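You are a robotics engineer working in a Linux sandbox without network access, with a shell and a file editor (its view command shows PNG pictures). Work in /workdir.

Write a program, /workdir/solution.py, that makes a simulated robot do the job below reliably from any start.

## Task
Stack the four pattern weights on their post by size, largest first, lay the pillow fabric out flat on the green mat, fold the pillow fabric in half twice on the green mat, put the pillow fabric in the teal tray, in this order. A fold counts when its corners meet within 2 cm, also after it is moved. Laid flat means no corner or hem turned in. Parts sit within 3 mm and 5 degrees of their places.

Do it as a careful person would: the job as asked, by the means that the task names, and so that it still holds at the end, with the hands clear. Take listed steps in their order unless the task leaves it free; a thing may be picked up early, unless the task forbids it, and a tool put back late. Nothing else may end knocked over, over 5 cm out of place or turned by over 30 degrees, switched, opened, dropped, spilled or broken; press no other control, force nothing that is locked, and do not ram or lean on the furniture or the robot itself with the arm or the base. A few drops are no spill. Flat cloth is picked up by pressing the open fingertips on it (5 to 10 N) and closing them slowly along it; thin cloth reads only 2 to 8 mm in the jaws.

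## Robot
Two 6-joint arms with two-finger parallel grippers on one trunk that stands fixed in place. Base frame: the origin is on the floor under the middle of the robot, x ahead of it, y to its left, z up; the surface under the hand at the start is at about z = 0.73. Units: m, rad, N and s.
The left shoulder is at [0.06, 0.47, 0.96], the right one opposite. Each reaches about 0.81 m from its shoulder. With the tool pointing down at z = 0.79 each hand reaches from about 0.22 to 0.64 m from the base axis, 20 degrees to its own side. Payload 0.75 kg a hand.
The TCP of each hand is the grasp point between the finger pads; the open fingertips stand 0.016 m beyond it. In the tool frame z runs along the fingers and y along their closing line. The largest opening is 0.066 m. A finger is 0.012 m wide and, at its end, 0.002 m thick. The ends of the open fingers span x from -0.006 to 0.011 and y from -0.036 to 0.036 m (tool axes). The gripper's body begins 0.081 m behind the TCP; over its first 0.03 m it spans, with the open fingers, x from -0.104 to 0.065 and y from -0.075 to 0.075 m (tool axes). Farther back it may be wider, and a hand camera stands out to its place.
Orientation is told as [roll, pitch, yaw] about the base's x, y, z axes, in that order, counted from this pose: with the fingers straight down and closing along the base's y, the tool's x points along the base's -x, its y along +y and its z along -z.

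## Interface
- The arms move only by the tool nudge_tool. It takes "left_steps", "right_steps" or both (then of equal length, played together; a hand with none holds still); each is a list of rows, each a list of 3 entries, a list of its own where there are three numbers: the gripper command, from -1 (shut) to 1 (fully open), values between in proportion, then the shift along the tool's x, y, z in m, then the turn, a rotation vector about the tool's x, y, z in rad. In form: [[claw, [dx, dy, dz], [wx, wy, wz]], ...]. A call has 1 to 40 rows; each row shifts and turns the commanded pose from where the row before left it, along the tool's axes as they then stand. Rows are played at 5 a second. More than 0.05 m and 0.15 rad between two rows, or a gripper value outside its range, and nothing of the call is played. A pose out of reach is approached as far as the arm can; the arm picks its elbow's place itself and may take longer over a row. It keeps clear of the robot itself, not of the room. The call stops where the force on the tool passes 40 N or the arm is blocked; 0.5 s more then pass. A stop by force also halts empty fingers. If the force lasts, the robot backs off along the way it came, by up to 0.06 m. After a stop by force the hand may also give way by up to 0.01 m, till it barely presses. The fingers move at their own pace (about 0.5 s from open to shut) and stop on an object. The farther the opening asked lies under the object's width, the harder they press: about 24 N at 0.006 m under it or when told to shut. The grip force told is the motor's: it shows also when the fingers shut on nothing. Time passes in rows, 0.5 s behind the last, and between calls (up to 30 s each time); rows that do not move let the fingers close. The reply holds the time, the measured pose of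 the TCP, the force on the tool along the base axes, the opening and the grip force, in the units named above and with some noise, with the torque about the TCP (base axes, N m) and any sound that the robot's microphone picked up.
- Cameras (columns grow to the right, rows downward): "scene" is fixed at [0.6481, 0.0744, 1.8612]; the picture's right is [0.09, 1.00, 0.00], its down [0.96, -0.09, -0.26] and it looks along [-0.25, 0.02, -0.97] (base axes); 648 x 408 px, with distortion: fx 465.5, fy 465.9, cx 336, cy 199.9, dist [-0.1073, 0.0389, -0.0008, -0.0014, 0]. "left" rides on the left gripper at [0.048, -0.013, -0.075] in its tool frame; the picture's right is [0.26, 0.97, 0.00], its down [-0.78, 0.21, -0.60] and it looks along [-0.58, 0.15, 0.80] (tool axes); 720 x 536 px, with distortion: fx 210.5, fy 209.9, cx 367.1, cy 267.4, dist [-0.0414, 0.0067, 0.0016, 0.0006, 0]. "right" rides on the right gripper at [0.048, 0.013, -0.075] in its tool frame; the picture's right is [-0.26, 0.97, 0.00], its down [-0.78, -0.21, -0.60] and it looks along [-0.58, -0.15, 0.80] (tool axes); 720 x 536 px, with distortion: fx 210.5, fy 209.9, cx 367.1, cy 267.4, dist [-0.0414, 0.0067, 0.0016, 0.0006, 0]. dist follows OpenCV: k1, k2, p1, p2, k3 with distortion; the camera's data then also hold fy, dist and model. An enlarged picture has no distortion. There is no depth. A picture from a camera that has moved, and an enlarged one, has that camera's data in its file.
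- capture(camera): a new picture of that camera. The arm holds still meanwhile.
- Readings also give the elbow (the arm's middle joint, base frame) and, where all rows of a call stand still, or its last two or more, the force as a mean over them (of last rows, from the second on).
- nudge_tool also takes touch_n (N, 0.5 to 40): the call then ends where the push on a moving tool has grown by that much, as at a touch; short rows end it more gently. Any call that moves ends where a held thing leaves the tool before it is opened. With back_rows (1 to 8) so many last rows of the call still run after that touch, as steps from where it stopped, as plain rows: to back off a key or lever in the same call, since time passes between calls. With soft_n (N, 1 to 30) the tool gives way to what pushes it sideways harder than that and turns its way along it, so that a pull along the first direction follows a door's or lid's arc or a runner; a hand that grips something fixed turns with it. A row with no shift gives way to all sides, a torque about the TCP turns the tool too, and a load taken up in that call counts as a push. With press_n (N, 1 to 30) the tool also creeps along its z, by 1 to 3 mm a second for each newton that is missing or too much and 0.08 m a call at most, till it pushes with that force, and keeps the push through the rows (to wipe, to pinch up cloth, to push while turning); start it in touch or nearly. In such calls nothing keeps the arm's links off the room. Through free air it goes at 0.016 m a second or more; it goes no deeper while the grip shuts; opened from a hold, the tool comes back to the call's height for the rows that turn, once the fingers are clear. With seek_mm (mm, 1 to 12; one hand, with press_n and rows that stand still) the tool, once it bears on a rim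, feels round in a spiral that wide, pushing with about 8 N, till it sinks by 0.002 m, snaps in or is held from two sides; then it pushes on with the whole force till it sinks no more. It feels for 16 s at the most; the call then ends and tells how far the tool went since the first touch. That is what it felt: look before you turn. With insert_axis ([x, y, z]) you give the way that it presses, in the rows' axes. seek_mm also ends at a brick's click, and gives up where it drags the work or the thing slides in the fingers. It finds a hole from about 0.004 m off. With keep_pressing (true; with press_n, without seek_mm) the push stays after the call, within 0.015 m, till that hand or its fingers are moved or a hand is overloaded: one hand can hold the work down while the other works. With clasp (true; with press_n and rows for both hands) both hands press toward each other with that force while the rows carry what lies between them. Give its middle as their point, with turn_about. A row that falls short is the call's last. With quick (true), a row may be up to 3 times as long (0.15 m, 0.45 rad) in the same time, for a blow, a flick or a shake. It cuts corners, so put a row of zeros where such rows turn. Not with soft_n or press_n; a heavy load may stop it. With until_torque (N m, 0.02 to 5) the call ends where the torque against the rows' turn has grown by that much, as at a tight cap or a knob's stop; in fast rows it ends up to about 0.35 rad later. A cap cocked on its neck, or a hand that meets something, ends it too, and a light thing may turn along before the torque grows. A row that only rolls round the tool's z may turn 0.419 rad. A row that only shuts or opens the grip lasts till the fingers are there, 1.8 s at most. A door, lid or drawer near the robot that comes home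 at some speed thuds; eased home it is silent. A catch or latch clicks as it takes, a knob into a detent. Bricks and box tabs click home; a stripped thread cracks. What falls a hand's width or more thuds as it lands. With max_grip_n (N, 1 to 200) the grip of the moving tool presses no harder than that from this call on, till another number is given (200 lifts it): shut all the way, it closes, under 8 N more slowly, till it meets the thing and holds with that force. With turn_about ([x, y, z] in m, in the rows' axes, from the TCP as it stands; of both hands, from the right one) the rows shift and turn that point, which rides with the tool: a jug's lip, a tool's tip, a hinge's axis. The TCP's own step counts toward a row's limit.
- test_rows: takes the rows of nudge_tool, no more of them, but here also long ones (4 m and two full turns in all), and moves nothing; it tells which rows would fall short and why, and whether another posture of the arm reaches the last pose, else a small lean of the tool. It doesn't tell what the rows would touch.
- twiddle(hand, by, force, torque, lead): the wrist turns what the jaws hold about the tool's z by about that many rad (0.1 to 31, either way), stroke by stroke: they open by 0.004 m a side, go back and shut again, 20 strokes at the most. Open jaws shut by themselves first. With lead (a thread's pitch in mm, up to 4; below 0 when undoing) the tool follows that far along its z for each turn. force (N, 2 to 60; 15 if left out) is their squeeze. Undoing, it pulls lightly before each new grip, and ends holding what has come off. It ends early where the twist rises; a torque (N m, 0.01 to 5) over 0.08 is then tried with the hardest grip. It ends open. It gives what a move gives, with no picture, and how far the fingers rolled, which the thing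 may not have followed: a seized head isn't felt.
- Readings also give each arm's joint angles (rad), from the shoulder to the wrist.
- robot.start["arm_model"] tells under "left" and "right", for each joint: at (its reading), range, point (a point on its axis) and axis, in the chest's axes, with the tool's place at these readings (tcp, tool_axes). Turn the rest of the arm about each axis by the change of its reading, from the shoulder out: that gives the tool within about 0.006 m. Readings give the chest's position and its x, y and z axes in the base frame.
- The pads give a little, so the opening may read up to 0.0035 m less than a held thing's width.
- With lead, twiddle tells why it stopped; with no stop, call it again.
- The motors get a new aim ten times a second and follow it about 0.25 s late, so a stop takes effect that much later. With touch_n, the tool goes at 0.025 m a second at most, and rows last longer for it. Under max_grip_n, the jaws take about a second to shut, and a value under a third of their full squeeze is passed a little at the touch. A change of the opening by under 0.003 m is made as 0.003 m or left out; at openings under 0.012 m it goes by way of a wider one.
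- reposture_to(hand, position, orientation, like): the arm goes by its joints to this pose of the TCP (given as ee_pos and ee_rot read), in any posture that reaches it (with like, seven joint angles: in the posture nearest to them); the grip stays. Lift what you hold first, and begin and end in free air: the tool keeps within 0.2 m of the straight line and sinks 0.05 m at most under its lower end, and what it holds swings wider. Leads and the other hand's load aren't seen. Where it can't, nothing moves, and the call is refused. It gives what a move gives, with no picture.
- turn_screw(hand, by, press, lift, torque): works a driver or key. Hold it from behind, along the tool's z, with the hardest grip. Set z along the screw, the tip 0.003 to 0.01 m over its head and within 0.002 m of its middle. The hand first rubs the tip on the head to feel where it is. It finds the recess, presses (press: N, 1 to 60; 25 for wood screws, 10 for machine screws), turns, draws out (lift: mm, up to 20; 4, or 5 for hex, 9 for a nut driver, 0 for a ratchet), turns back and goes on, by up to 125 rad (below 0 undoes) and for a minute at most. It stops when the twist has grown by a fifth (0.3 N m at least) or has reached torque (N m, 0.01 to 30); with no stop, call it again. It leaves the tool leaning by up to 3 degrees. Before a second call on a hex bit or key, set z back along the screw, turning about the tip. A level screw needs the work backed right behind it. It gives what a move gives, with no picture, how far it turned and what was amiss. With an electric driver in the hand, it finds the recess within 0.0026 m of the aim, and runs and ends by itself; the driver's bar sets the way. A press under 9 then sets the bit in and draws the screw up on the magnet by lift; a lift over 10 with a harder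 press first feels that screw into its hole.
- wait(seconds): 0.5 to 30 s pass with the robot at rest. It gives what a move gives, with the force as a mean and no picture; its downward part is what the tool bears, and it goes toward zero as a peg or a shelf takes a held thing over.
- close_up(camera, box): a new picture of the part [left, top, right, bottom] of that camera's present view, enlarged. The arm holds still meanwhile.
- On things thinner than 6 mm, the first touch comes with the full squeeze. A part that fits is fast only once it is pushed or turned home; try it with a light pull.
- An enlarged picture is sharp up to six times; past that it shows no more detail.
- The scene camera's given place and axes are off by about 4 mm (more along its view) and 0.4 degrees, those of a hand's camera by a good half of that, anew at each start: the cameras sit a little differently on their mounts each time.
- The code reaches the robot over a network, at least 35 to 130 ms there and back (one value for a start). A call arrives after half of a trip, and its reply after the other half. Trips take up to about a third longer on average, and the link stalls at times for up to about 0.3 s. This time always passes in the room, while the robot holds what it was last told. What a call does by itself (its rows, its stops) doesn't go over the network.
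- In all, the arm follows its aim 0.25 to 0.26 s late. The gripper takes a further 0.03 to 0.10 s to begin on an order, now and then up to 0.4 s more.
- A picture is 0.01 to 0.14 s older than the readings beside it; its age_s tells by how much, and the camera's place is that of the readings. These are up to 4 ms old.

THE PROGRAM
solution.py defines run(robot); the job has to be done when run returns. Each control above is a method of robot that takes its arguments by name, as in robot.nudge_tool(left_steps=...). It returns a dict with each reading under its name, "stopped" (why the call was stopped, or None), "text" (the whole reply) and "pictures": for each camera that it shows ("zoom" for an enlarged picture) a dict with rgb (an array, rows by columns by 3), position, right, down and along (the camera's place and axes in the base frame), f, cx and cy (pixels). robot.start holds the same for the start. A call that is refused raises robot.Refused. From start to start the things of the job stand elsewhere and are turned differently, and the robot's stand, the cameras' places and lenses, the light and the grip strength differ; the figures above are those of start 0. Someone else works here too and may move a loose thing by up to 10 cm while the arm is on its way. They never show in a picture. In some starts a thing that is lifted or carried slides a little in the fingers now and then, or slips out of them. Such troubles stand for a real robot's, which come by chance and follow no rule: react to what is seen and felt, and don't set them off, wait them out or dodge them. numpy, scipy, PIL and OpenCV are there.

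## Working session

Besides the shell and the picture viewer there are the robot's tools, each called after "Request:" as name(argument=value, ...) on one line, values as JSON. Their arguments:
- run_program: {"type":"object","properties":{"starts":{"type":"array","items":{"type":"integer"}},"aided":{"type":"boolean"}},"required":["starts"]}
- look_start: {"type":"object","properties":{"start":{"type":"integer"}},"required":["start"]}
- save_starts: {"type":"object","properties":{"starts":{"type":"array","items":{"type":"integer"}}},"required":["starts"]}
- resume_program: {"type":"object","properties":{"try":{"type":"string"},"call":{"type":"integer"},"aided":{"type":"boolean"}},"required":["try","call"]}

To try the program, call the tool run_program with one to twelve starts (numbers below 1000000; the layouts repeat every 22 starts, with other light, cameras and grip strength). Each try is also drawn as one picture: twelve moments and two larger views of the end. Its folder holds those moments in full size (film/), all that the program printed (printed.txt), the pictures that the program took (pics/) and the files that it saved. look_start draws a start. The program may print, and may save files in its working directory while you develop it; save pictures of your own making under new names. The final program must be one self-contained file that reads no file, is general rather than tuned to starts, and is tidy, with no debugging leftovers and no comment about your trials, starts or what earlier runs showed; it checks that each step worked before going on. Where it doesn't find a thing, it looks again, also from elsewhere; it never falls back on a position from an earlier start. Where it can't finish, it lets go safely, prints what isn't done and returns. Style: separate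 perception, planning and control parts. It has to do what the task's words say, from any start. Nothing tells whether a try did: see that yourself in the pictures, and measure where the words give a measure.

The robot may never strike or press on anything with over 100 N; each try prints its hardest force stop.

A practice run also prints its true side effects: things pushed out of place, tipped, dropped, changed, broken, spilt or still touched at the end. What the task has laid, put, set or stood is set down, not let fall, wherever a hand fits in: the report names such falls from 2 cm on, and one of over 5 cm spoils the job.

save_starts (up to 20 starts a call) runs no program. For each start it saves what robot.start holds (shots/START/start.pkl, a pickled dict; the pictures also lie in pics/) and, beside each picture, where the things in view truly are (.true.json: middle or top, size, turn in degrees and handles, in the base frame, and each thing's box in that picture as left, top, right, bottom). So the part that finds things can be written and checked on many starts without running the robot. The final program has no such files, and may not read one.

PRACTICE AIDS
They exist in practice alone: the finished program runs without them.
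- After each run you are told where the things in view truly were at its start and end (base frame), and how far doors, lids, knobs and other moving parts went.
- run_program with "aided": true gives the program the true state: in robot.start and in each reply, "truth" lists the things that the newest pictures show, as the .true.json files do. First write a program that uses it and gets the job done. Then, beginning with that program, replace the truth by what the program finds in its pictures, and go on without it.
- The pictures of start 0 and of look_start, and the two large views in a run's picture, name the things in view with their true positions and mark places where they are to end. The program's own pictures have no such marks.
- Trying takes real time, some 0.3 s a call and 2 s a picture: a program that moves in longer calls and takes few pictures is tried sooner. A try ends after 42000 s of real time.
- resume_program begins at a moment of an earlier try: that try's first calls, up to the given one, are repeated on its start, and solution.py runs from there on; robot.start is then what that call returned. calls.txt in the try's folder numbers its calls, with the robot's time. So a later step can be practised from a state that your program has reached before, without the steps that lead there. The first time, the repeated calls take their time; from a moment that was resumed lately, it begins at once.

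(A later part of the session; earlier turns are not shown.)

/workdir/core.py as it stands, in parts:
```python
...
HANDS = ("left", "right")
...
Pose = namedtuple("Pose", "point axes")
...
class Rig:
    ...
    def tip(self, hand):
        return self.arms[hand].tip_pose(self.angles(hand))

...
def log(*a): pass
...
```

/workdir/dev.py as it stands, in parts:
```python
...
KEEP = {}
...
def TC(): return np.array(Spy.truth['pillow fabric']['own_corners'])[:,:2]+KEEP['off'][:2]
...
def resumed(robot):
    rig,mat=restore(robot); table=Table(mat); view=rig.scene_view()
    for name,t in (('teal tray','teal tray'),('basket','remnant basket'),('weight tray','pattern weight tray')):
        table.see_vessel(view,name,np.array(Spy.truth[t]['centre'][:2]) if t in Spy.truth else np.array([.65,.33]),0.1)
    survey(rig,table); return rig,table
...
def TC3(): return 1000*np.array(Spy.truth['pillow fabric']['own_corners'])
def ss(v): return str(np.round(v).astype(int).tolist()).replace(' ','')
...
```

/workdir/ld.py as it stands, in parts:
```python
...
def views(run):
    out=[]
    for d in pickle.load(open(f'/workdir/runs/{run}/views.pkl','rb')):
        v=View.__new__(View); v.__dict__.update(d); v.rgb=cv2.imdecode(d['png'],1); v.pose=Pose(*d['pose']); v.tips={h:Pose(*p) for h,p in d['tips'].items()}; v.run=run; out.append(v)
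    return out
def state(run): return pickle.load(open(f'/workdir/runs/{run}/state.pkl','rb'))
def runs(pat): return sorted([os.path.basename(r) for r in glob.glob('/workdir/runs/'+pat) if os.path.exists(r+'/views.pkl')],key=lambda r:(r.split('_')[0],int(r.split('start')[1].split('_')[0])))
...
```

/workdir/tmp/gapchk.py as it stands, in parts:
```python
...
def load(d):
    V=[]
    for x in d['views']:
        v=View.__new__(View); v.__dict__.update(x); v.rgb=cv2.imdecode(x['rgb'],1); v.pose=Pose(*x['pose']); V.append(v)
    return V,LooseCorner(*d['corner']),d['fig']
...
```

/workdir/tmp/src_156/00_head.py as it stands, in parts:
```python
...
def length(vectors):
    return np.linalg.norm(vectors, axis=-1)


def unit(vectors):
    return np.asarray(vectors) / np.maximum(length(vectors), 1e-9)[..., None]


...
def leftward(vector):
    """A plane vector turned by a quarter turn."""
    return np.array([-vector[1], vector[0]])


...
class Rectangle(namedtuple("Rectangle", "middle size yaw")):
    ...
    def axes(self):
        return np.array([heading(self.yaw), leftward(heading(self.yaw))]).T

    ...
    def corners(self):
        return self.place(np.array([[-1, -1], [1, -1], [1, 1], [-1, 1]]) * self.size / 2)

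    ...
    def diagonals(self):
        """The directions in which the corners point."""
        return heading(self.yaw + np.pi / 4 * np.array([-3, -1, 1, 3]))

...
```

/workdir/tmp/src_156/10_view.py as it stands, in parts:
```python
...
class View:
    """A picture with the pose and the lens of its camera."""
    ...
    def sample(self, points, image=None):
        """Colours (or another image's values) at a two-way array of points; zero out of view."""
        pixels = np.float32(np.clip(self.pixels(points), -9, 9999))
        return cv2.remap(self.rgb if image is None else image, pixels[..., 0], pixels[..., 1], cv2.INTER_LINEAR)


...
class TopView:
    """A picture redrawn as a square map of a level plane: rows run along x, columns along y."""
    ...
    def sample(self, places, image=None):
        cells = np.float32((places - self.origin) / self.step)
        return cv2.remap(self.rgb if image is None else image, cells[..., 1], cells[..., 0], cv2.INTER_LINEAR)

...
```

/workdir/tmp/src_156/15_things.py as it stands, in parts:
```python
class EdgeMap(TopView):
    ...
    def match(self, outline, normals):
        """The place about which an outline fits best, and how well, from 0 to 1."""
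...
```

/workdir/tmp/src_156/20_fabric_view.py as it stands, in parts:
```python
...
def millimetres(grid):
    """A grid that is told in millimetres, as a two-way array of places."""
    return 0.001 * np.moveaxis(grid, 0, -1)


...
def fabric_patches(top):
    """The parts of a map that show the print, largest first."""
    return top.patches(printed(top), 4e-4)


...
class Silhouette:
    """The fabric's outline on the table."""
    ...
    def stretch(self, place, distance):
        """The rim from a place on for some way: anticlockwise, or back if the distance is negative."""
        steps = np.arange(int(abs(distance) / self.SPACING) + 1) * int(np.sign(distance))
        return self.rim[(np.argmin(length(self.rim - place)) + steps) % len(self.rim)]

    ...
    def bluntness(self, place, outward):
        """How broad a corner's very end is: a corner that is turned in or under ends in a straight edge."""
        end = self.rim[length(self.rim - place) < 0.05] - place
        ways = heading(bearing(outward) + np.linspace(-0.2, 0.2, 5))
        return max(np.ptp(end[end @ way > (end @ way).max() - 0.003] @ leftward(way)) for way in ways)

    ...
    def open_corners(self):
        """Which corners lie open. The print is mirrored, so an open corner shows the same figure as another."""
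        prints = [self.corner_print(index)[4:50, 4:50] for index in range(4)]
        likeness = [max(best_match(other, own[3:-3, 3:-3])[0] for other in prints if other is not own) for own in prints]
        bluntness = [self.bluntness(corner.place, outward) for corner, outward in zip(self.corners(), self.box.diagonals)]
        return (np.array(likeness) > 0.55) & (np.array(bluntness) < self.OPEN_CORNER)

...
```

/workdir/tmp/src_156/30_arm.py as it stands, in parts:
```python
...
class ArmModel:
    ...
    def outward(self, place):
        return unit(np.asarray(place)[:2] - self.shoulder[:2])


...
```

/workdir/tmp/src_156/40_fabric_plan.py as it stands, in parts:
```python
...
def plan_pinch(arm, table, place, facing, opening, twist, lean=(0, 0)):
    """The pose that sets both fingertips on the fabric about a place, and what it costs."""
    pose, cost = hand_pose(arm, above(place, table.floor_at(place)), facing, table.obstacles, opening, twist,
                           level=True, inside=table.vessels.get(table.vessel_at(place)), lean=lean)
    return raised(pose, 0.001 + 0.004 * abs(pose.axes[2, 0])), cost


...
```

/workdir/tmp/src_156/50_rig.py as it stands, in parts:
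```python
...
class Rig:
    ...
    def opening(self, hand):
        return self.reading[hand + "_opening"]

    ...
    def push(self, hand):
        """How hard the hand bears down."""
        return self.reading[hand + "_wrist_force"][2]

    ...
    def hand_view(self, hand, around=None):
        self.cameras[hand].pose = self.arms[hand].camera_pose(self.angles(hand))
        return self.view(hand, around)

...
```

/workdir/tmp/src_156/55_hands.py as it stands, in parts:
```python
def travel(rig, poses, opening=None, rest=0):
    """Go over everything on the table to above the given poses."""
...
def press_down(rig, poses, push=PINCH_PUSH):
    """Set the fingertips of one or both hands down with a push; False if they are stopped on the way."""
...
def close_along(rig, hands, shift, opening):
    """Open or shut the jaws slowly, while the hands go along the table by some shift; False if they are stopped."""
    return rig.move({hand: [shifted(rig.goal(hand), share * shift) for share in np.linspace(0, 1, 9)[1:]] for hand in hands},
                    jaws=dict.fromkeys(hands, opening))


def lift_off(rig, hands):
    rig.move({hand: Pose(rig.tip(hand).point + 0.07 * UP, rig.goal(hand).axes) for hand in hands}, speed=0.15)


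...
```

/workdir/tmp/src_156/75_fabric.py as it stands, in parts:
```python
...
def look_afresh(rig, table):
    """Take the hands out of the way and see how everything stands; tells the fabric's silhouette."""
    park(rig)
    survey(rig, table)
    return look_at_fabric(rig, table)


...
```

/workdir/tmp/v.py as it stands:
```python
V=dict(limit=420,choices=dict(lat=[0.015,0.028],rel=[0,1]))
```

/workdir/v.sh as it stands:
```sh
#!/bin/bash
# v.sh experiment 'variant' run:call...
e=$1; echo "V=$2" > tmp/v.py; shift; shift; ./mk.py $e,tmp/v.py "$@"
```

Request:
run_program(starts=[0], aided=true)

```text
start 0: the program ran to its end; ended at 9 s after 1 calls; force stops 0; side effects: none; picture: runs/157_start0/film.png
truly, at the start (base frame, m): weight post middle [0.554, -0.252, 0.772], turned 93.0 degrees; large pattern weight middle [0.424, -0.294, 0.744], turned -69.0 degrees; medium pattern weight middle [0.313, -0.263, 0.744], turned -69.0 degrees; small pattern weight middle [0.332, -0.328, 0.744], turned -79.0 degrees; tiny pattern weight middle [0.396, -0.222, 0.744], turned -69.0 degrees; pillow fabric middle [0.685, 0.479, 0.753], its own corners [[0.739, 0.59, 0.745], [0.573, 0.54, 0.739], [0.615, 0.371, 0.739], [0.809, 0.431, 0.747]], 27% lying open; green mat top [0.475, 0.075, 0.73], turned 90.0 degrees; fabric tray top [0.39, 0.48, 0.734], turned -93.0 degrees; pattern weight tray middle [0.369, -0.283, 0.736], turned -69.0 degrees; teal tray middle [0.39, 0.48, 0.75], turned -93.0 degrees
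truly, at the end (base frame, m): weight post middle [0.554, -0.252, 0.772], turned 93.0 degrees; large pattern weight middle [0.424, -0.294, 0.744], turned -69.0 degrees; medium pattern weight middle [0.313, -0.263, 0.744], turned -69.0 degrees; small pattern weight middle [0.332, -0.328, 0.744], turned -79.0 degrees; tiny pattern weight middle [0.396, -0.222, 0.744], turned -69.0 degrees; pillow fabric middle [0.685, 0.479, 0.753], its own corners [[0.739, 0.59, 0.745], [0.573, 0.54, 0.739], [0.615, 0.371, 0.739], [0.809, 0.431, 0.747]], 27% lying open; green mat top [0.475, 0.075, 0.73], turned 90.0 degrees; fabric tray top [0.39, 0.48, 0.734], turned -93.0 degrees; pattern weight tray middle [0.369, -0.283, 0.736], turned -69.0 degrees; teal tray middle [0.39, 0.48, 0.75], turned -93.0 degrees
1798947242.9887924
1798947246.5252059
```

Request:
run_program(starts=[1], aided=true)

```text
start 1: the program ran to its end; ended at 9 s after 1 calls; force stops 0; side effects: none; picture: runs/158_start1/film.png
truly, at the start (base frame, m): weight post middle [0.565, -0.33, 0.772], turned -36.0 degrees; large pattern weight middle [0.407, -0.416, 0.744], turned -94.0 degrees; medium pattern weight middle [0.318, -0.342, 0.744], turned -94.0 degrees; small pattern weight middle [0.332, -0.428, 0.744], turned -92.0 degrees; tiny pattern weight middle [0.412, -0.339, 0.744], turned -94.0 degrees; pillow fabric middle [0.647, 0.384, 0.753], its own corners [[0.761, 0.43, 0.745], [0.605, 0.505, 0.739], [0.523, 0.352, 0.739], [0.706, 0.266, 0.747]], 28% lying open; green mat top [0.475, -0.025, 0.73], turned 90.0 degrees; fabric tray top [0.37, 0.328, 0.734], turned -85.0 degrees; pattern weight tray middle [0.362, -0.383, 0.736], turned -94.0 degrees; teal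 tray middle [0.37, 0.328, 0.75], turned -85.0 degrees
truly, at the end (base frame, m): weight post middle [0.565, -0.33, 0.772], turned -36.0 degrees; large pattern weight middle [0.407, -0.416, 0.744], turned -94.0 degrees; medium pattern weight middle [0.318, -0.342, 0.744], turned -94.0 degrees; small pattern weight middle [0.332, -0.428, 0.744], turned -92.0 degrees; tiny pattern weight middle [0.412, -0.339, 0.744], turned -94.0 degrees; pillow fabric middle [0.647, 0.384, 0.753], its own corners [[0.761, 0.43, 0.745], [0.605, 0.505, 0.739], [0.523, 0.352, 0.739], [0.706, 0.266, 0.747]], 28% lying open; green mat top [0.475, -0.025, 0.73], turned 90.0 degrees; fabric tray top [0.37, 0.328, 0.734], turned -85.0 degrees; pattern weight tray middle [0.362, -0.383, 0.736], turned -94.0 degrees; teal tray middle [0.37, 0.328, 0.75], turned -85.0 degrees
1798947265.8021042
1798947269.5662234
```

```bash
cd /workdir && cat > tmp/sl.py <<'E'
import sys,re; sys.path.insert(0,'/workdir')
from ld import *
for r in sum((runs(p+'_*') for p in sys.argv[1:]),[]):
    L=open(f'runs/{r}/log.txt').read().splitlines(); num=lambda l:int(l[1:].split()[0])
    for i,l in enumerate(L):
        if 'NOTE near' not in l: continue
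        j=next((k for k in range(i,len(L)) if 'NOTE end [' in L[k] or 'MISHAP' in L[k]),len(L)-1)
        side=[x for x in L[:i] if re.search(r'NOTE (left|right) 0-',x)][-1].split('NOTE ')[1].split()[0]
        P=[(x.split()[-2][0],round(1000*float(x.split()[-1]),1)) for x in L[i:j] if 'PINCHED' in x]
        S=[x.split('NOTE ')[1] for x in L[j+1:j+40] if re.search(r'NOTE \[',x)][:3]
        print(r[:3],r.split('start')[1],num(l),side[0],l.split('near ')[1],'open',[p[1] for p in P if p[0]==side[0]],'crease',[p[1] for p in P if p[0]!=side[0]],' | '.join(S))
E
python3 tmp/sl.py 152 154 155 156
```

```text
152 69 388 r [11,-1,-3] open [2.5] crease [4.0] [-54,13,37] [-60,33,39] | [-96,12,8] [-88,25,14] | [-20,5,18] [-4,11,10]
152 70 349 l [-11,1,-5] open [3.9] crease [3.5] [-21,0,39] [-30,12,19] | [-61,4,26] [-50,12,7] | [-60,6,25] [-49,13,8]
152 71 312 r [-5,1,-3] open [2.2, 2.9] crease [4.9, 7.1, 6.9, 5.3] 
152 75 242 r [-9,3,0] open [2.4] crease [4.8] [-41,12,50] [-52,1,20] | [-46,9,61] [-67,9,37] | [15,4,3] [-7,1,17]
152 77 253 r [-16,1,-1] open [2.9] crease [8.1, 2.1, 2.3] [-28,17,39] [-39,16,12] | [-36,22,33] [-36,35,46] | [0,13,-1] [2,19,16]
152 78 286 r [-12,4,-4] open [2.7] crease [2.4] [-44,9,26] [-58,15,12] | [-51,9,37] [-72,12,9] | [-6,0,11] [4,0,13]
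152 79 242 r [-12,2,0] open [2.3] crease [4.0] [-39,7,47] [-49,5,19] | [-67,9,38] [-73,10,15] | [12,-4,2] [-16,2,24]
152 80 418 l [-17,-9,-11] open [2.4] crease [9.6, 2.4] [-28,-15,56] [-41,-8,19] | [-27,-4,51] [-64,-12,33] | [12,2,0] [-13,-3,27]
154 91 249 r [-10,3,0] open [2.5] crease [4.5] [-46,10,46] [-54,2,19] | [-90,15,36] [-73,6,18] | [15,-1,1] [-21,1,18]
154 92 244 r [-7,5,0] open [2.5] crease [4.2] [-49,5,23] [-46,6,33] | [-64,9,19] [-71,-3,27] | [-9,0,15] [-22,-7,12]
154 92 541 r [-7,4,-1] open [2.2] crease [3.4] [-25,-11,41] [-33,-7,15] | [-24,-1,47] [-41,9,31] | [15,-11,8] [0,-5,21]
154 92 926 l [-12,2,-4] open [2.5] crease [3.4] [-42,2,41] [-50,-2,15] | [-40,-4,41] [-61,-6,41] | [3,-6,3] [-14,2,20]
154 93 389 l [-12,2,-11] open [2.4] crease [3.1] [-44,1,46] [-55,6,19] | [-39,-2,55] [-65,0,35] | [12,-5,1] [-11,5,17]
154 93 1249 l [-13,-4,-13] open [2.6] crease [3.6] [-43,-3,44] [-55,-4,15] | [-40,-5,44] [-63,-14,39] | [-15,0,3] [-40,-5,32]
154 94 263 r [-9,3,-2] open [2.2] crease [3.8] [-39,12,43] [-50,1,13] | [-38,4,55] [-55,3,29] | [17,1,1] [-6,0,16]
154 95 261 r [-9,-2,-4] open [2.4] crease [8.0, 2.4] [-43,-9,31] [-143,57,29] | [-77,7,15] [-148,47,14] | [-1,-11,12] [-147,49,17]
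154 96 307 r [-5,5,0] open [4.4] crease [8.1, 1.9, 2.2] [-55,-17,26] [-55,-14,20] | [-71,-10,42] [-72,-9,33] | [-13,-25,12] [-25,-21,15]
154 96 982 l [-23,3,-18] open [3.3] crease [4.4] [-41,0,49] [-52,3,26] | [-40,-6,53] [-72,-1,35] | [-4,3,2] [-24,7,15]
154 98 254 r [-9,4,-3] open [2.7, 1.1, 9.7, 2.3] crease [4.6, 4.2, 4.4, 4.7] 
154 98 886 l [-11,-1,-11] open [2.1, 3.2] crease [2.5, 4.4] [-23,32,48] [-34,37,15] | [-46,25,54] [-60,42,21] | [-48,24,50] [-64,39,20]
154 99 266 r [-6,3,0] open [2.9] crease [3.2] [-45,-9,30] [-48,-10,22] | [-75,-9,18] [-74,-13,11] | [3,-9,10] [-18,-13,15]
154 168 232 r [-11,4,0] open [2.7] crease [3.7] [-40,8,49] [-49,3,18] | [-94,19,39] [-98,20,41] | [-108,10,9] [-113,7,3]
154 168 497 l [-5,-3,-4] open [2.2] crease [4.6] [-54,-7,35] [-58,-4,26] | [-71,-15,42] [-72,-2,27] | [0,-4,12] [-21,1,10]
154 171 1173 r [-17,-4,-10] open [2.4] crease [4.8] [-9,-26,48] [-16,-18,34] | [-6,-25,50] [-24,-16,47] | [26,-30,5] [17,-29,18]
154 174 233 r [-8,4,0] open [2.7] crease [3.5] [-40,4,51] [-53,-4,19] | [-38,1,63] [-70,-5,20] | [12,-4,2] [-23,-8,21]
154 174 528 r [-15,8,0] open [2.4] crease [3.5] [-26,-31,45] [-34,-25,18] | [-33,-12,52] [-55,-14,26] | [10,-30,22] [-23,-30,24]
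155 178 167 r [-10,2,-2] open [2.2] crease [5.0] [-43,19,50] [-52,8,17] | [-43,21,63] [-54,9,25] | [13,6,1] [-43,4,7]
155 180 218 l [-10,0,-3] open [2.2] crease [8.3, 4.8] [-38,-1,42] [-43,-4,37] | [-35,-11,51] [-44,-7,54] | [12,-12,-1] [3,-5,4]
155 181 282 r [-12,2,0] open [2.4] crease [3.2] [-42,23,44] [-47,11,18] | [-20,32,51] [-42,20,38] | [10,17,10] [-5,9,17]
155 186 222 r [-15,12,-3] open [2.4] crease [3.7] [-32,-2,47] [-40,2,30] | [-67,-5,11] [-75,9,10] | [-67,-1,17] [-75,11,8]
155 188 194 r [-9,2,-2] open [2.3] crease [3.4] [-36,17,46] [-46,14,17] | [-31,22,49] [-56,19,30] | [11,10,1] [-6,11,19]
155 189 148 r [-8,4,0] open [2.9] crease [3.8] [-43,7,45] [-52,7,16] | [-50,6,49] [-71,10,20] | [-1,6,3] [-14,9,14]
155 190 182 r [-10,2,-5] open [2.4] crease [4.4] [-38,26,45] [-51,11,17] | [-36,28,46] [-62,12,29] | [-1,15,4] [-32,11,26]
156 200 231 r [-7,1,-1] open [7.8] crease [3.6] [-41,2,38] [-90,51,17] | [-73,-2,3] [-92,49,19] | [-73,0,3] [-92,49,18]
156 201 214 r [-7,-1,0] open [7.7] crease [4.8] [-59,-1,18] [-145,36,14] | [-66,3,28] [-145,37,13] | [-24,0,18] [-145,41,11]
156 203 147 r [-12,1,0] open [2.4] crease [5.1] [-32,7,44] [-44,-2,15] | [-44,3,44] [-65,2,30] | [8,2,4] [-18,-1,24]
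156 204 294 r [-5,4,-2] open [2.9, 3.1] crease [4.1, 4.1] [-49,2,38] [-54,-6,23] | [-19,10,43] [-46,-12,46] | [10,-2,3] [2,-9,18]
156 205 216 r [11,-5,-7] open [2.8] crease [3.4] [-51,2,27] [-48,7,30] | [-74,22,34] [-56,32,38] | [-22,3,33] [-16,4,18]
156 207 154 r [-9,3,0] open [9.1] crease [4.2] [-41,0,39] [-50,5,15] | [-60,10,44] [-86,5,6] | [0,-6,7] [-22,-5,16]
156 208 306 r [-3,-1,-3] open [2.3] crease [3.8] [-41,-2,46] [-48,-6,14] | [-54,5,45] [-61,-5,23] | [-11,-6,15] [-31,-9,20]
156 209 205 r [-6,1,-4] open [2.2] crease [2.9] [-33,-5,44] [-44,-9,17] | [-3,14,19] [-28,14,21] | [1,9,3] [-20,13,20]
156 209 360 l [-7,0,-6] open [7.8] crease [3.5] [-49,-14,47] [-56,-7,19] | [-44,-1,41] [-65,-7,30] | [3,-4,5] [-28,-4,24]
156 210 203 r [-11,2,-1] open [2.6] crease [4.6] [-37,8,45] [-48,-2,16] | [-71,15,50] [-60,-2,24] | [20,-2,3] [-13,-5,19]
156 211 157 r [-14,2,-2] open [2.7] crease [4.2] [-34,15,49] [-46,11,19] | [-44,13,48] [-62,16,32] | [8,5,3] [-14,6,20]
```

```bash
cd /workdir && cat ld.py && cat src/10_view.py | sed -n 1,140p
```

```text
import os; os.environ['OMP_NUM_THREADS']='1'
import pickle, glob, json, sys, time
from core import *
from PIL import Image
np.set_printoptions(precision=4,suppress=True,linewidth=220)
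def views(run):
    out=[]
    for d in pickle.load(open(f'/workdir/runs/{run}/views.pkl','rb')):
        v=View.__new__(View); v.__dict__.update(d); v.rgb=cv2.imdecode(d['png'],1); v.pose=Pose(*d['pose']); v.tips={h:Pose(*p) for h,p in d['tips'].items()}; v.run=run; out.append(v)
    return out
def state(run): return pickle.load(open(f'/workdir/runs/{run}/state.pkl','rb'))
def runs(pat): return sorted([os.path.basename(r) for r in glob.glob('/workdir/runs/'+pat) if os.path.exists(r+'/views.pkl')],key=lambda r:(r.split('_')[0],int(r.split('start')[1].split('_')[0])))
def start(i): return pickle.load(open(f'/workdir/shots/{i}/start.pkl','rb'))
def sheet(ims,cols,w=None,out='/workdir/tmp/a.png',labels=None):
    ims=[np.uint8(i*255) if i.dtype==bool else i for i in ims]
    ims=[np.ascontiguousarray(np.dstack([i]*3) if i.ndim==2 else i) for i in ims]
    if w: ims=[cv2.resize(i,(w,int(i.shape[0]*w/i.shape[1])),interpolation=cv2.INTER_AREA if w<i.shape[1] else cv2.INTER_CUBIC) for i in ims]
    H=max(i.shape[0] for i in ims); W=max(i.shape[1] for i in ims); M=np.zeros((H*((len(ims)+cols-1)//cols),W*cols,3),np.uint8)
    for k,i in enumerate(ims):
        i=i.copy()
        if labels:
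            for c,t in (((0,0,0),3),((255,255,0),1)): cv2.putText(i,str(labels[k]),(3,14),0,0.45,c,t,cv2.LINE_AA)
        M[H*(k//cols):H*(k//cols)+i.shape[0],W*(k%cols):W*(k%cols)+i.shape[1]]=i
    Image.fromarray(M).save(out)
def truth(i):
    out={}
    for p in glob.glob(f'/workdir/shots/{i}/pics/*true.json'):
        T=json.load(open(p)); T=[v for v in T.values() if isinstance(v,list)][0]; out.update({t['name']:t for t in T})
    return out
def rig0(i):
    class R: pass
    r=R(); r.start=start(i); return Rig(r)
# ====================================================================== perception

class View:
    """A picture with the pose and the lens of its camera."""

    def __init__(self, picture, gains=1.0):
        self.rgb = np.ascontiguousarray(np.clip(np.round(np.asarray(picture["rgb"]) * gains), 0, 255), np.uint8)
        axes = np.array([picture["right"], picture["down"], picture["along"]]).T
        self.pose = Pose(np.array(picture["position"], float), turn(turn_vector(axes)))
        self.focal = np.array([picture["f"], picture.get("fy", picture["f"])], float)
        self.centre = np.array([picture["cx"], picture["cy"]], float)
        self.distortion = np.array(picture.get("dist", np.zeros(5)), float)

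    @property
    def size(self):
        return np.array(self.rgb.shape[1::-1])

    def pixels(self, points):
        """Where points show in the picture; far outside it for those out of view."""
        local = (np.asarray(points) - self.pose.point) @ self.pose.axes
        x, y = np.moveaxis(np.clip(local[..., :2] / np.maximum(local[..., 2:], 1e-4), -4, 4), -1, 0)
        k1, k2, p1, p2, k3 = self.distortion
        r = x * x + y * y
        gain = 1 + r * (k1 + r * (k2 + r * k3))
        bent = [x * gain + 2 * p1 * x * y + p2 * (r + 2 * x * x),
                y * gain + 2 * p2 * x * y + p1 * (r + 2 * y * y)]
        return self.centre + self.focal * np.stack(bent, -1)

    def rays(self, pixels):
        lens = np.array([[self.focal[0], 0, self.centre[0]], [0, self.focal[1], self.centre[1]], [0, 0, 1]])
        flat = cv2.undistortPointsIter(np.asarray(pixels, float).reshape(-1, 1, 2), lens, self.distortion,
                                       None, None, (cv2.TERM_CRITERIA_COUNT, 25, 0)).reshape(-1, 2)
        return unit(np.c_[flat, np.ones(len(flat))] @ self.pose.axes.T)

    def box_around(self, points):
        """The part of the picture that holds these points: left, top, right, bottom."""
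        pixels = self.pixels(points)
        low = np.clip(np.floor(pixels.min(0)), 0, self.size - 16)
        high = np.clip(np.ceil(pixels.max(0)), low + 16, self.size)
        return [int(value) for value in (*low, *high)]

    def sample(self, points, image=None):
        """Colours (or another image's values) at a two-way array of points; zero out of view."""
        pixels = np.float32(np.clip(self.pixels(points), -9, 9999))
        return cv2.remap(self.rgb if image is None else image, pixels[..., 0], pixels[..., 1], cv2.INTER_LINEAR)


def hit_level(origin, rays, height=0.0):
    """Where rays meet the level plane at a height over the table."""
    return origin[:2] + rays[:, :2] * ((TABLE_Z + height - origin[2]) / rays[:, 2:])


class TopView:
    """A picture redrawn as a square map of a level plane: rows run along x, columns along y."""

    def __init__(self, view, middle, reach, step, height=0.0):
        self.step = step
        self.origin = np.asarray(middle)[:2] - reach
        count = int(round(2 * reach / step)) + 1
        self.places = self.origin + step * np.moveaxis(np.mgrid[:count, :count], 0, -1)
        self.rgb = view.sample(above(self.places, height))

    def sample(self, places, image=None):
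        cells = np.float32((places - self.origin) / self.step)
        return cv2.remap(self.rgb if image is None else image, cells[..., 1], cells[..., 0], cv2.INTER_LINEAR)

    def disc(self, diameter):
        width = 2 * int(round(diameter / self.step / 2)) + 1
        return cv2.getStructuringElement(cv2.MORPH_ELLIPSE, (width, width))

    def opened(self, mask, diameter):
        return cv2.morphologyEx(np.uint8(mask), cv2.MORPH_OPEN, self.disc(diameter)) > 0

    def closed(self, mask, diameter):
        return cv2.morphologyEx(np.uint8(mask), cv2.MORPH_CLOSE, self.disc(diameter)) > 0

    def area(self, mask):
        return np.count_nonzero(mask) * self.step ** 2

    def patches(self, mask, least_area):
        """The mask's connected parts with their holes filled, largest first."""
        labels, _ = ndimage.label(mask)
        areas = np.bincount(labels.ravel())[1:] * self.step ** 2
        return [ndimage.binary_fill_holes(labels == k + 1) for k in np.argsort(-areas) if areas[k] >= least_area]

    def outline(self, mask):
        """Places along the rim of a patch, anticlockwise."""
        rims, _ = cv2.findContours(np.uint8(mask), cv2.RETR_EXTERNAL, cv2.CHAIN_APPROX_NONE)
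        return self.origin + self.step * max(rims, key=len)[:, 0, ::-1]


def hue_saturation_value(rgb):
    """Hue in degrees; saturation and value from 0 to 1."""
    return cv2.split(cv2.cvtColor(cv2.GaussianBlur(np.float32(rgb) / 255, (0, 0), 1.0), cv2.COLOR_RGB2HSV))


def tint(rgb):
    """How far colours lie from green toward magenta: about 0 for grey, and the same in light and shade."""
    light = np.log(cv2.GaussianBlur(np.float32(rgb), (0, 0), 1.0) + 12)
    return light @ np.float32([1, -2, 1])


def colour_gains(view):
    """The gains that take the warm or cold cast out of a camera's pictures, judging by the green mat."""
    rgb = TopView(view, WORK_AREA.middle, 0.2, 0.004).rgb
    green = np.float32(rgb[tint(rgb) < -0.25])
    warmth = np.median(np.log((green[:, 0] + 1) / (green[:, 2] + 1))) - MAT_WARMTH if len(green) > 100 else 0.0
    return np.exp(warmth * np.array([-0.5, 0.0, 0.5]))


def mat_coloured(rgb):
    hue, saturation, value = hue_saturation_value(rgb)
    return (hue > 100) & (hue < 175) & (saturation > 0.1) & (value > 0.14)


def wood_coloured(rgb):
    hue, saturation, value = hue_saturation_value(rgb)
    return (hue > 24) & (hue < 65) & (saturation > 0.08) & (value > 0.45)


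def find_mat(view):
    top = TopView(view, (0.5, 0.0), 0.6, 0.002)
    for patch in top.patches(top.opened(top.closed(mat_coloured(top.rgb), 0.006), 0.02), 0.1):
        seen = Rectangle.around(top.outline(patch))
        if np.abs(seen.size - MAT_SIZE).max() < 0.03:
            return seen._replace(size=MAT_SIZE)
    return None


def grid_line_pixels(rgb):
    """Pixels on the middles of the mat's pale lines, and the lines' directions there."""
    on_mat = cv2.morphologyEx(np.uint8(mat_coloured(rgb)), cv2.MORPH_CLOSE, np.ones((3, 3)))
    on_mat = cv2.erode(on_mat, np.ones((9, 9))) > 0
    light = cv2.GaussianBlur(np.log(np.float32(rgb).mean(2) + 10), (0, 0), 1.3)
    dy, dx = np.gradient(light)
    (dxy, dxx), dyy = np.gradient(dx), np.gradient(dy, axis=0)
    crest = np.maximum(np.hypot((dxx - dyy) / 2, dxy) - (dxx + dyy) / 2, 1e-9) * on_mat + 1e-9
    if on_mat.sum() < 2000:
        return np.zeros((0, 2)), np.zeros((0, 2))
    at = np.nonzero(crest > min(0.008, np.percentile(crest[on_mat], 85)))
```

```bash
cd /workdir && cat > tmp/sc.py <<'E'
import sys,re; sys.path.insert(0,'/workdir')
from ld import *
from multiprocessing import Pool
def job(r):
    out=[]; L=open(f'runs/{r}/log.txt').read().splitlines(); num=lambda l:int(l[1:].split()[0])
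    N={num(l) for l in L if re.search(r'NOTE [xo]{4} ',l)}; off=state(r)['keep']['off']
    for d in pickle.load(open(f'runs/{r}/views.pkl','rb')):
        if d['n'] not in N or d['kind']!='scene_view': continue
        v=View.__new__(View); v.__dict__.update(d); v.rgb=cv2.imdecode(d['png'],1); v.pose=Pose(*d['pose'])
        C=np.array(d['truth']['pillow fabric']['own_corners'])+off
        top=TopView(v,C.mean(0),0.33,0.001,0.003); P=fabric_patches(top)
        if not P: continue
        s=Silhouette(top,P[0])
        if s.area<0.125: continue
        op=s.open_corners()
        for i,c in enumerate(s.corners()):
            hems=[s.stretch(c.place,way*(-1)**i)[12:] for way in (-0.07,0.07)]; axes=np.array([unit(h[-1]-h[0]) for h in hems]); normals=leftward(axes.T).T
            m=np.linalg.lstsq(normals,np.sum(normals*np.mean(hems,axis=1),axis=1),rcond=None)[0]; inw=unit(axes.sum(0))
            k=np.argmin(length(C[:,:2]-m)); im=top.sample(m+millimetres(np.mgrid[-15:55:0.5,-15:55:0.5])@axes)
            out.append(dict(r=r,n=d['n'],i=i,k=k,z=1000*(C[k,2]-0.73-off[2]),short=1000*(c.place-m)@inw,tshort=1000*(C[k,:2]-m)@inw,open=op[i],blunt=1000*s.bluntness(c.place,s.box.diagonals[i]),im=im))
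    return out
with Pool(2) as p: R=sum(p.map(job,runs('154_*')+runs('156_*')),[])
pickle.dump(R,open('tmp/sc.pkl','wb'))
for par in (0,1):
  for lo,hi in ((-5,3),(3,6),(6,9),(9,13),(13,40)):
    S=[x for x in R if x['open'] and x['k']%2==par and lo<=x['z']<hi]
    if S: print('odd' if par else 'even',lo,hi,len(S),'short',np.percentile([x['short'] for x in S],[5,25,50,75,95]).round(1),'blunt',np.percentile([x['blunt'] for x in S],[5,50,95]).round(0))
from collections import Counter
print(Counter((x['k'],'z>6' if x['z']>6 else 'low') for x in R if not x['open']))
E
time python3 tmp/sc.py
```

```text
even -5 3 278 short [-0.5  0.5  1.9  4.   6.1] blunt [ 8.  9. 12.]
even 3 6 67 short [-1.   0.6  1.8  3.8  6.9] blunt [ 6.  9. 11.]
even 6 9 18 short [-2.3  1.3  3.1  4.3  5.3] blunt [ 7. 10. 11.]
even 9 13 11 short [-2.  -0.5  1.6  6.4  8.9] blunt [ 6.  9. 13.]
even 13 40 1 short [-5.9 -5.9 -5.9 -5.9 -5.9] blunt [8. 8. 8.]
odd -5 3 236 short [-1.9  0.4  1.4  2.8  7.4] blunt [ 8. 10. 17.]
odd 3 6 4 short [2.9 3.5 5.2 6.8 7.4] blunt [10. 10. 18.]
odd 6 9 6 short [-0.3  0.2  1.   3.5  5.5] blunt [10. 12. 16.]
odd 9 13 30 short [-0.7  0.9  2.9  6.6  7.9] blunt [ 8. 13. 19.]
odd 13 40 56 short [4.7 6.8 7.9 8.7 9.6] blunt [11. 19. 23.]
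Counter({(np.int64(3), 'low'): 33, (np.int64(1), 'low'): 26, (np.int64(0), 'low'): 15, (np.int64(1), 'z>6'): 13, (np.int64(0), 'z>6'): 12, (np.int64(2), 'low'): 11, (np.int64(3), 'z>6'): 10, (np.int64(2), 'z>6'): 1})
real	0m13.254s
user	0m20.054s
sys	0m2.326s
```

```bash
cd /workdir && cat > tmp/sd.py <<'E'
import sys,re; sys.path.insert(0,'/workdir')
from ld import *
rows=[]
for r in runs('14[5-9]_*')+runs('15[0-6]_*'):
    L=open(f'runs/{r}/log.txt').read().splitlines()
    if 'resumed' in L[0]: continue
    last=None; got=0
    for l in L:
        if '   fabric [[' in l: last=np.array(json.loads(l[l.index('[[',5):l.index(']]')+2]))
        m=re.match(r'\[(\d+) (\d+)s .*NOTE ([xo]{4}) ',l)
        if m and last is not None and int(m[2])<420:
            z=(1000*(last[:,2]-0.73)).round().astype(int); D=1000*length(last-np.roll(last,1,0))
            if max(z[1],z[3])>=10 and np.abs(np.sort(D)-[310,310,435,435]).max()<22 and got<1: rows.append((int(m[2]),r,int(m[1]),m[3],z.tolist(),np.argsort(last[:,0])[:2].tolist())); got+=1
for x in sorted(rows): print(*x)
E
python3 tmp/sd.py
```

```text
216 155_start186 170 oooo [1, 1, 1, 12] [1, 0]
256 155_start180 167 oooo [1, 3, 4, 10] [2, 3]
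336 154_start166 263 oooo [1, 19, 1, 1] [1, 0]
372 149_start43 312 oooo [1, 11, 1, 1] [3, 2]
```

```bash
cd /workdir && cat mk.py && grep -n "def park" -A14 src/*.py | cut -d- -f3- | head -40; grep -n "def hand_axes" -A8 src/30_arm.py; grep -n "def pressing" -A12 src/30_arm.py
cat > e40.py <<'E'
def meeting(seen,i):
    c=seen.corners()[i]; hems=[seen.stretch(c.place,way)[12:] for way in (-0.07,0.07)]; axes=np.array([unit(h[-1]-h[0]) for h in hems]); normals=leftward(axes.T).T
    return np.linalg.lstsq(normals,np.sum(normals*np.mean(hems,axis=1),axis=1),rcond=None)[0],unit(axes.sum(0))
def main(robot):
    rig,table=resumed(robot); seen=look_afresh(rig,table); k=V['k']
    i=int(np.argmin([length(c.place-TC()[k]) for c in seen.corners()])); hand=HANDS[i<2]; arm=rig.arms[hand]
    m,inw=meeting(seen,i); R=np.array([inw,leftward(inw)])
    def tell(tag):
        rig.hand_view(hand); C=TC3()[k]/1000+KEEP['off']; t=rig.tip(hand).point
        print(tag,'tip',ss(1000*np.r_[R@(C[:2]-m),C[2]-0.73]),'hand',ss(1000*np.r_[R@(t[:2]-m),t[2]-0.73]),'open',rig.opening(hand),'F',rig.push(hand))
    for steps in V['ops']:
        a,b=steps[0]; facing=leftward(inw)*np.sign(leftward(inw)@arm.outward(m))
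        pose,cost=plan_pinch(arm,table,m+(a+b)/2000*inw,facing,(b-a)/1000,0.0)
        travel(rig,{hand:pose},(b-a)/1000,rest=1); tell('over %.2f'%cost)
        press_down(rig,{hand:pose},V.get('push',4.5)); tell('down')
        for a2,b2 in steps[1:]:
            close_along(rig,[hand],((a2+b2)-(a+b))/2000*inw,(b2-a2)/1000); a,b=a2,b2; tell(f'{a},{b}')
        lift_off(rig,[hand]); tell('up')
E
./v.sh e40.py "dict(k=3,ops=[[(3,31),(15,18),(1,33)]])" 155_start186:170; sed -n '169,171p' runs/155_start186/calls.txt
```

```text
#!/usr/bin/env python3
"""mk.py [experiment.py [run call]] : build solution.py"""
import sys, glob, pickle, base64, zlib, re
src=''.join(open(f).read() for f in sorted(glob.glob('/workdir/src/*.py')))
open('/workdir/core.py','w').write(src+'\ndef log(*a): pass\ndef off_truth(*a): pass\ndef top_error(*a): pass\n')
if len(sys.argv)==1:
    out=''.join(l for l in src.splitlines(True) if not l.rstrip().endswith('#dev')).rstrip()+'\n'
else:
    out=src.replace('def run(robot)','def real_run(robot)')+open('/workdir/dev.py').read()+''.join(open(f).read() for f in sys.argv[1].split(','))
    if len(sys.argv)>2:
        D=[]
        for arg in sys.argv[2:]:
            r,n=arg.split(':'); d=pickle.load(open(f'/workdir/runs/{r}/state.pkl','rb')); n=int(n)
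            d['state']=d.pop('states')[n]; d['n']=n; d['name']=r; D.append(d)
        out+='\nSTATE=%r\n'%base64.b64encode(zlib.compress(pickle.dumps(D)))
open('/workdir/solution.py','w').write(out); compile(out,'solution.py','exec')
src/60_calib.py:3:def park(rig, hands=HANDS):
    """Take the hands up and to the sides, out of the scene camera's view of the table."""
    for _ in range(3):
        paths = {}
        for hand in hands:
            arm, now = rig.arms[hand], rig.goal(hand)
            facing = heading(-SIDE[hand] * 1.2)
            end = Pose(above(arm.shoulder[:2] + 0.27 * facing, 0.27), hand_axes(facing))
            halfway = blend(now, end, 0.3)
            if rig.aim[hand][4] < 0 or abs(rig.aim[hand][3]) > 1.7:  # the wrist is bent back or turned over
                rig.move({hand: Pose(np.maximum(now.point, above(now.point, 0.16)), now.axes)})
                rig.swing(hand, end)
                halfway = end
            paths[hand] = [Pose(np.r_[halfway.point[:2], max(halfway.point[2], TABLE_Z + 0.18)], halfway.axes), end]
        if rig.move(paths, speed=0.23):
131:def hand_axes(facing, lean=0.0, toward=None):
132-    """Tool axes for a hand that points down, its camera looking along `facing` and its jaws across
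133-    that; the fingers then lean by an angle toward `toward` (by default, the way that it faces)."""
134-    toward = facing if toward is None else toward
135-    return turn(-lean * np.r_[leftward(unit(toward)), 0]) @ turn(bearing(facing) * UP) @ TOOL_DOWN
136-
137-
94:    def pressing(self, pose, seed, push):
95-        """The pose to aim at, so that the soft joints press the fingertips straight down where they stand."""
96-        angles = self.solve(pose, seed)[0]
97-        _, pivots, spindles = self.chain(angles)
98-        return self.tip_pose(angles - push * np.cross(spindles, pose.point - pivots)[:, 2] / self.STIFFNESS)
99-
100-    def overreach(self, point, axes):
101-        """By how much the wrist would have to go beyond its reach."""
102-        lowest = self.limits[1, 1] - 0.025
103-        stretched = [(lowest, bend) for bend in np.linspace(1.7, 0.7, 6)] + [(lowest - k / 6, 0.7) for k in range(1, 8)]
104-        tips = [self.tip_pose(np.array([bearing(self.outward(point)), lift, bend, 0, 0.5, 0])) for lift, bend in stretched]
105-        farthest = np.array([tip.point - self.hand_length * tip.axes[:, 2] for tip in tips]) - self.shoulder
106-        wrist = point - self.hand_length * axes[..., 2] - self.shoulder
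169 217.3 s capture
170 217.5 s close_up
171 222.1 s nudge_tool
```

Request:
resume_program(try="155_start186", call=170, aided=true)

```text
start 186: the program ran to its end; ended at 237 s after 18 calls; force stops 0; side effects: none; picture: runs/159_start186/film.png
truly, at the start (base frame, m): weight post middle [0.583, -0.274, 0.772], turned 79.0 degrees; large pattern weight middle [0.467, -0.388, 0.744], turned -84.0 degrees; medium pattern weight middle [0.367, -0.329, 0.744], turned -84.0 degrees; small pattern weight middle [0.375, -0.407, 0.744], turned -84.0 degrees; tiny pattern weight middle [0.477, -0.314, 0.744], turned 145.0 degrees; pillow fabric middle [0.664, 0.413, 0.753], its own corners [[0.736, 0.513, 0.745], [0.564, 0.493, 0.739], [0.577, 0.319, 0.739], [0.778, 0.345, 0.747]], 27% lying open; green mat top [0.525, 0.025, 0.73], turned 90.0 degrees; fabric tray top [0.407, 0.382, 0.734], turned -88.0 degrees; teal tray middle [0.407, 0.382, 0.75], turned -88.0 degrees; pattern weight tray middle [0.417, -0.363, 0.736], turned -84.0 degrees; remnant basket middle [0.665, 0.41, 0.76], turned -84.0 degrees
truly, at the end (base frame, m): weight post middle [0.583, -0.274, 0.772], turned 79.0 degrees; large pattern weight middle [0.467, -0.388, 0.744], turned -84.0 degrees; medium pattern weight middle [0.367, -0.329, 0.744], turned -84.0 degrees; tiny pattern weight middle [0.477, -0.314, 0.744], turned 145.0 degrees; pillow fabric middle [0.531, 0.026, 0.731], its own corners [[0.399, -0.218, 0.731], [0.349, 0.214, 0.731], [0.653, 0.264, 0.731], [0.701, -0.166, 0.731]], 100% lying open; green mat top [0.525, 0.025, 0.73], turned 90.0 degrees; fabric tray top [0.407, 0.382, 0.734], turned -88.0 degrees; pattern weight tray middle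 [0.417, -0.363, 0.736], turned -84.0 degrees; teal tray middle [0.407, 0.382, 0.75], turned -88.0 degrees
over 1.09 tip [1,1,12] hand [18,2,121] open 0.0282 F 1.2
down tip [-1,-5,7] hand [16,-1,6] open 0.0282 F 3.3
15,18 tip [14,-10,1] hand [18,-4,6] open 0.0034 F 5.6
1,33 tip [4,-3,1] hand [15,-4,6] open 0.0316 F 5.4
up tip [-4,-8,1] hand [19,-1,62] open 0.0316 F -3.6
```

```bash
cd /workdir && cat tmp/hv.py && H=1 python3 tmp/hv.py 159 3 186:170-200
```

```text
import sys; sys.path.insert(0,'/workdir')
from ld import *
# hv.py NNN cols start:a-b,...  hand views (upright crop) and zoomed scene views, with true corners
ims=[];lab=[]; cols=int(sys.argv[2]); w=1920//cols; R=float(os.environ.get('R',0.13))
for a in sys.argv[3:]:
    *rr,s,ns=a.split(':'); sys.argv[1]=(rr or [sys.argv[1]])[0]; r=glob.glob(f'/workdir/runs/{sys.argv[1]}_start{s}')+glob.glob(f'/workdir/runs/{sys.argv[1]}_start{s}_*'); r=os.path.basename(r[0]); K=state(r)['keep']; V=views(r)
    for n in ns.split(','):
        a,b=map(int,(n.split('-')*2)[:2])
        for v in V:
            if not a<=v.n<=b or (not v.hand and (v.focal[0]<560 or os.environ.get("H"))): continue
            f=v.truth.get('pillow fabric'); C=np.array(f['own_corners'])+K['off'] if f else []
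            if v.hand:
                im=v.rgb.copy(); Q=[np.ravel(v.pixels(c)) for c in C]
                if np.any(v.distortion): im=im[40:340,170:570]; Q=[q-[170,40] for q in Q]
                Q=[(np.array(im.shape[1::-1])-1-q)*w/im.shape[1] for q in Q]; im=cv2.resize(im[::-1,::-1],(w,w*im.shape[0]//im.shape[1]),interpolation=cv2.INTER_CUBIC)
            else:
                mid=hit_level(v.pose.point,v.rays(np.array([v.rgb.shape[1::-1]])/2))[0]; span=min(R*2,abs(v.pose.point[2]-.73)*v.rgb.shape[0]/2/v.focal[0]*1.15)
                t=TopView(v,mid,span,2*span/w); im=t.rgb[w//8:-w//8-1,:w].copy(); Q=[((hit_level(v.pose.point,(c-v.pose.point)[None])[0]-t.origin)/t.step)[::-1]-[0,w//8] for c in C]
            for k,(q,c) in enumerate(zip(Q,C)):
                q=tuple(int(x) for x in np.clip(q,-999,9999)); cv2.circle(im,q,2,(0,0,255),-1); cv2.putText(im,f'{k}',(q[0]+3,q[1]-2),0,0.45,(0,255,255),1,cv2.LINE_AA)
            ims.append(im); lab.append(f'{s}:{v.n} {(v.hand or " ")[0]}')
sheet(ims,cols,labels=lab)
```

View /workdir/tmp/a.png

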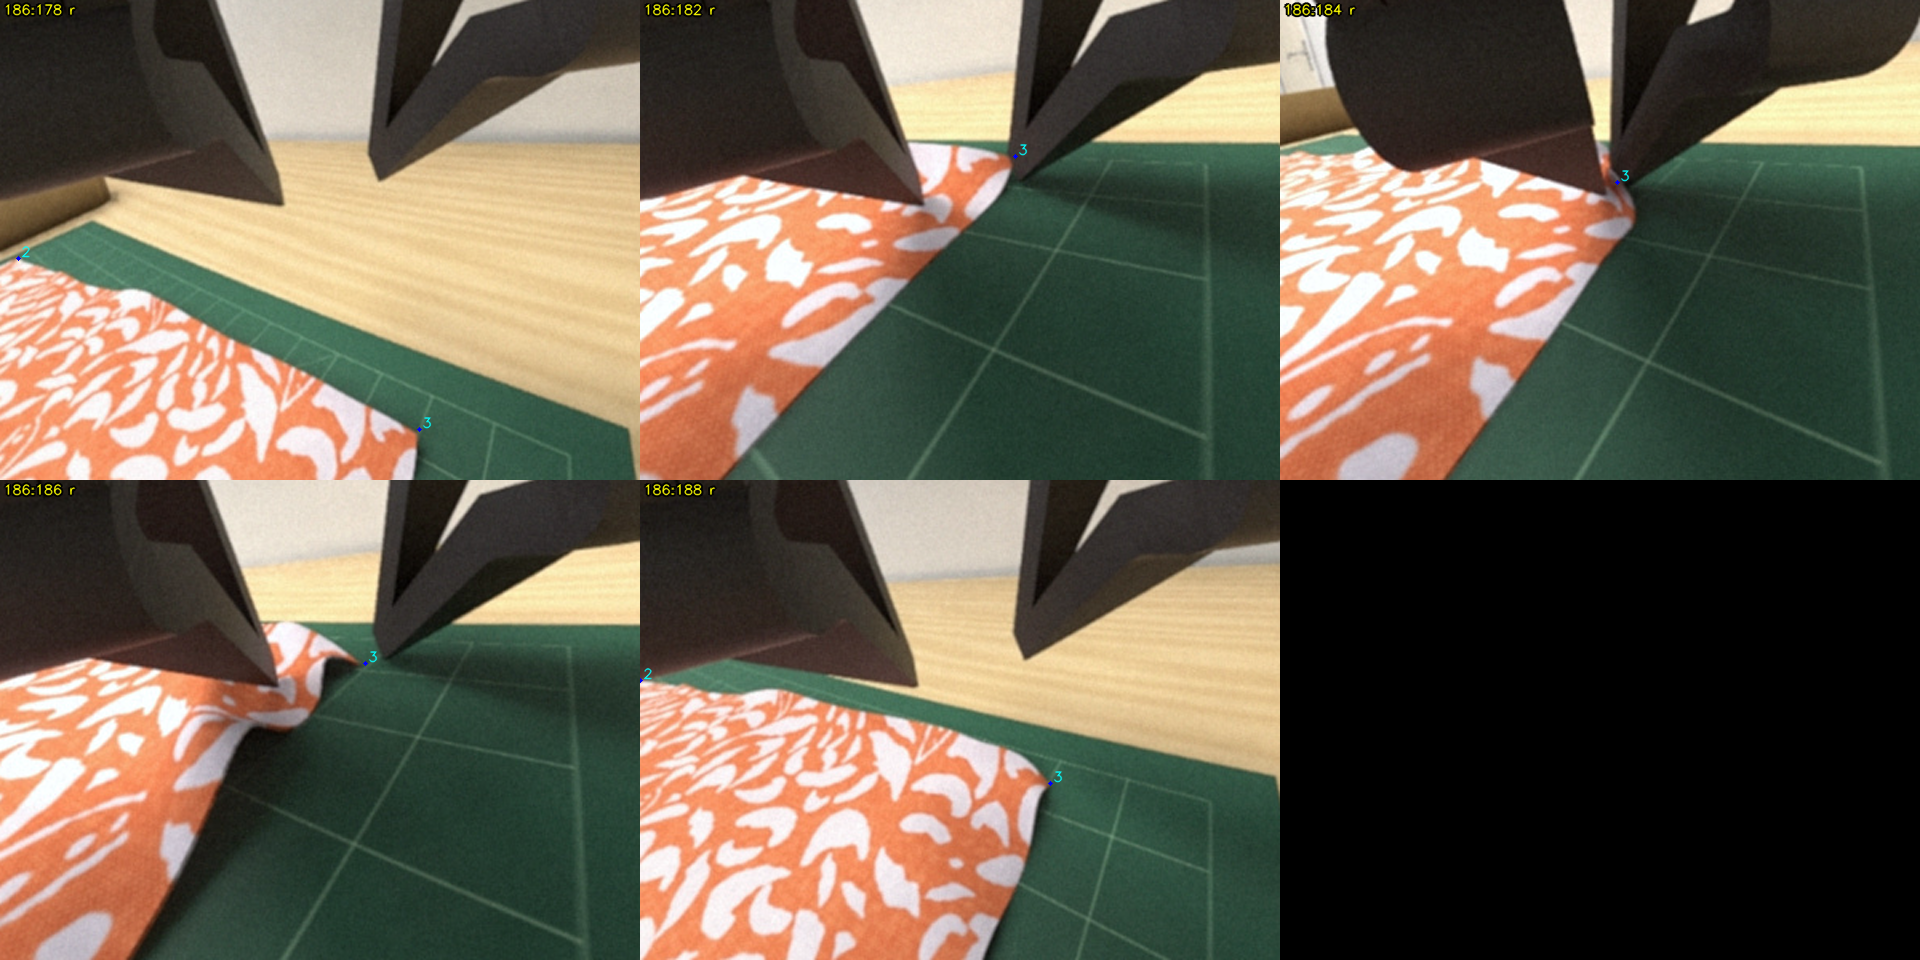

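```bash
cd /workdir && ./v.sh e40.py "dict(k=3,ops=[[(8,36),(20,23),(6,38)]])" 155_start186:170
```

```text
(no output)
```

Request:
resume_program(try="155_start186", call=170, aided=true)

```text
start 186: the program ran to its end; ended at 236 s after 18 calls; force stops 0; side effects: none; picture: runs/160_start186/film.png
truly, at the start (base frame, m): weight post middle [0.583, -0.274, 0.772], turned 79.0 degrees; large pattern weight middle [0.467, -0.388, 0.744], turned -84.0 degrees; medium pattern weight middle [0.367, -0.329, 0.744], turned -84.0 degrees; small pattern weight middle [0.375, -0.407, 0.744], turned -84.0 degrees; tiny pattern weight middle [0.477, -0.314, 0.744], turned 145.0 degrees; pillow fabric middle [0.664, 0.413, 0.753], its own corners [[0.736, 0.513, 0.745], [0.564, 0.493, 0.739], [0.577, 0.319, 0.739], [0.778, 0.345, 0.747]], 27% lying open; green mat top [0.525, 0.025, 0.73], turned 90.0 degrees; fabric tray top [0.407, 0.382, 0.734], turned -88.0 degrees; teal tray middle [0.407, 0.382, 0.75], turned -88.0 degrees; pattern weight tray middle [0.417, -0.363, 0.736], turned -84.0 degrees; remnant basket middle [0.665, 0.41, 0.76], turned -84.0 degrees
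truly, at the end (base frame, m): weight post middle [0.583, -0.274, 0.772], turned 79.0 degrees; large pattern weight middle [0.467, -0.388, 0.744], turned -84.0 degrees; medium pattern weight middle [0.367, -0.329, 0.744], turned -84.0 degrees; tiny pattern weight middle [0.477, -0.314, 0.744], turned 145.0 degrees; pillow fabric middle [0.535, 0.022, 0.731], its own corners [[0.406, -0.221, 0.731], [0.352, 0.208, 0.731], [0.658, 0.259, 0.731], [0.708, -0.17, 0.731]], 99% lying open; green mat top [0.525, 0.025, 0.73], turned 90.0 degrees; fabric tray top [0.407, 0.382, 0.734], turned -88.0 degrees; pattern weight tray middle [0.417, -0.363, 0.736], turned -84.0 degrees; teal tray middle [0.407, 0.382, 0.75], turned -88.0 degrees
over 1.09 tip [1,1,12] hand [22,2,121] open 0.0282 F 1.1
down tip [-1,-7,0] hand [21,-3,5] open 0.0282 F 8.4
20,23 tip [18,-9,0] hand [24,-4,6] open 0.0027 F 6.0
6,38 tip [-1,-5,1] hand [21,-4,6] open 0.0316 F 5.6
up tip [-11,-10,1] hand [25,-1,61] open 0.032 F -2.2
```

```bash
cd /workdir && ./v.sh e40.py "dict(k=3,ops=[[(-2,26),(10,13),(-4,28)]])" 155_start186:170
```

```text
(no output)
```

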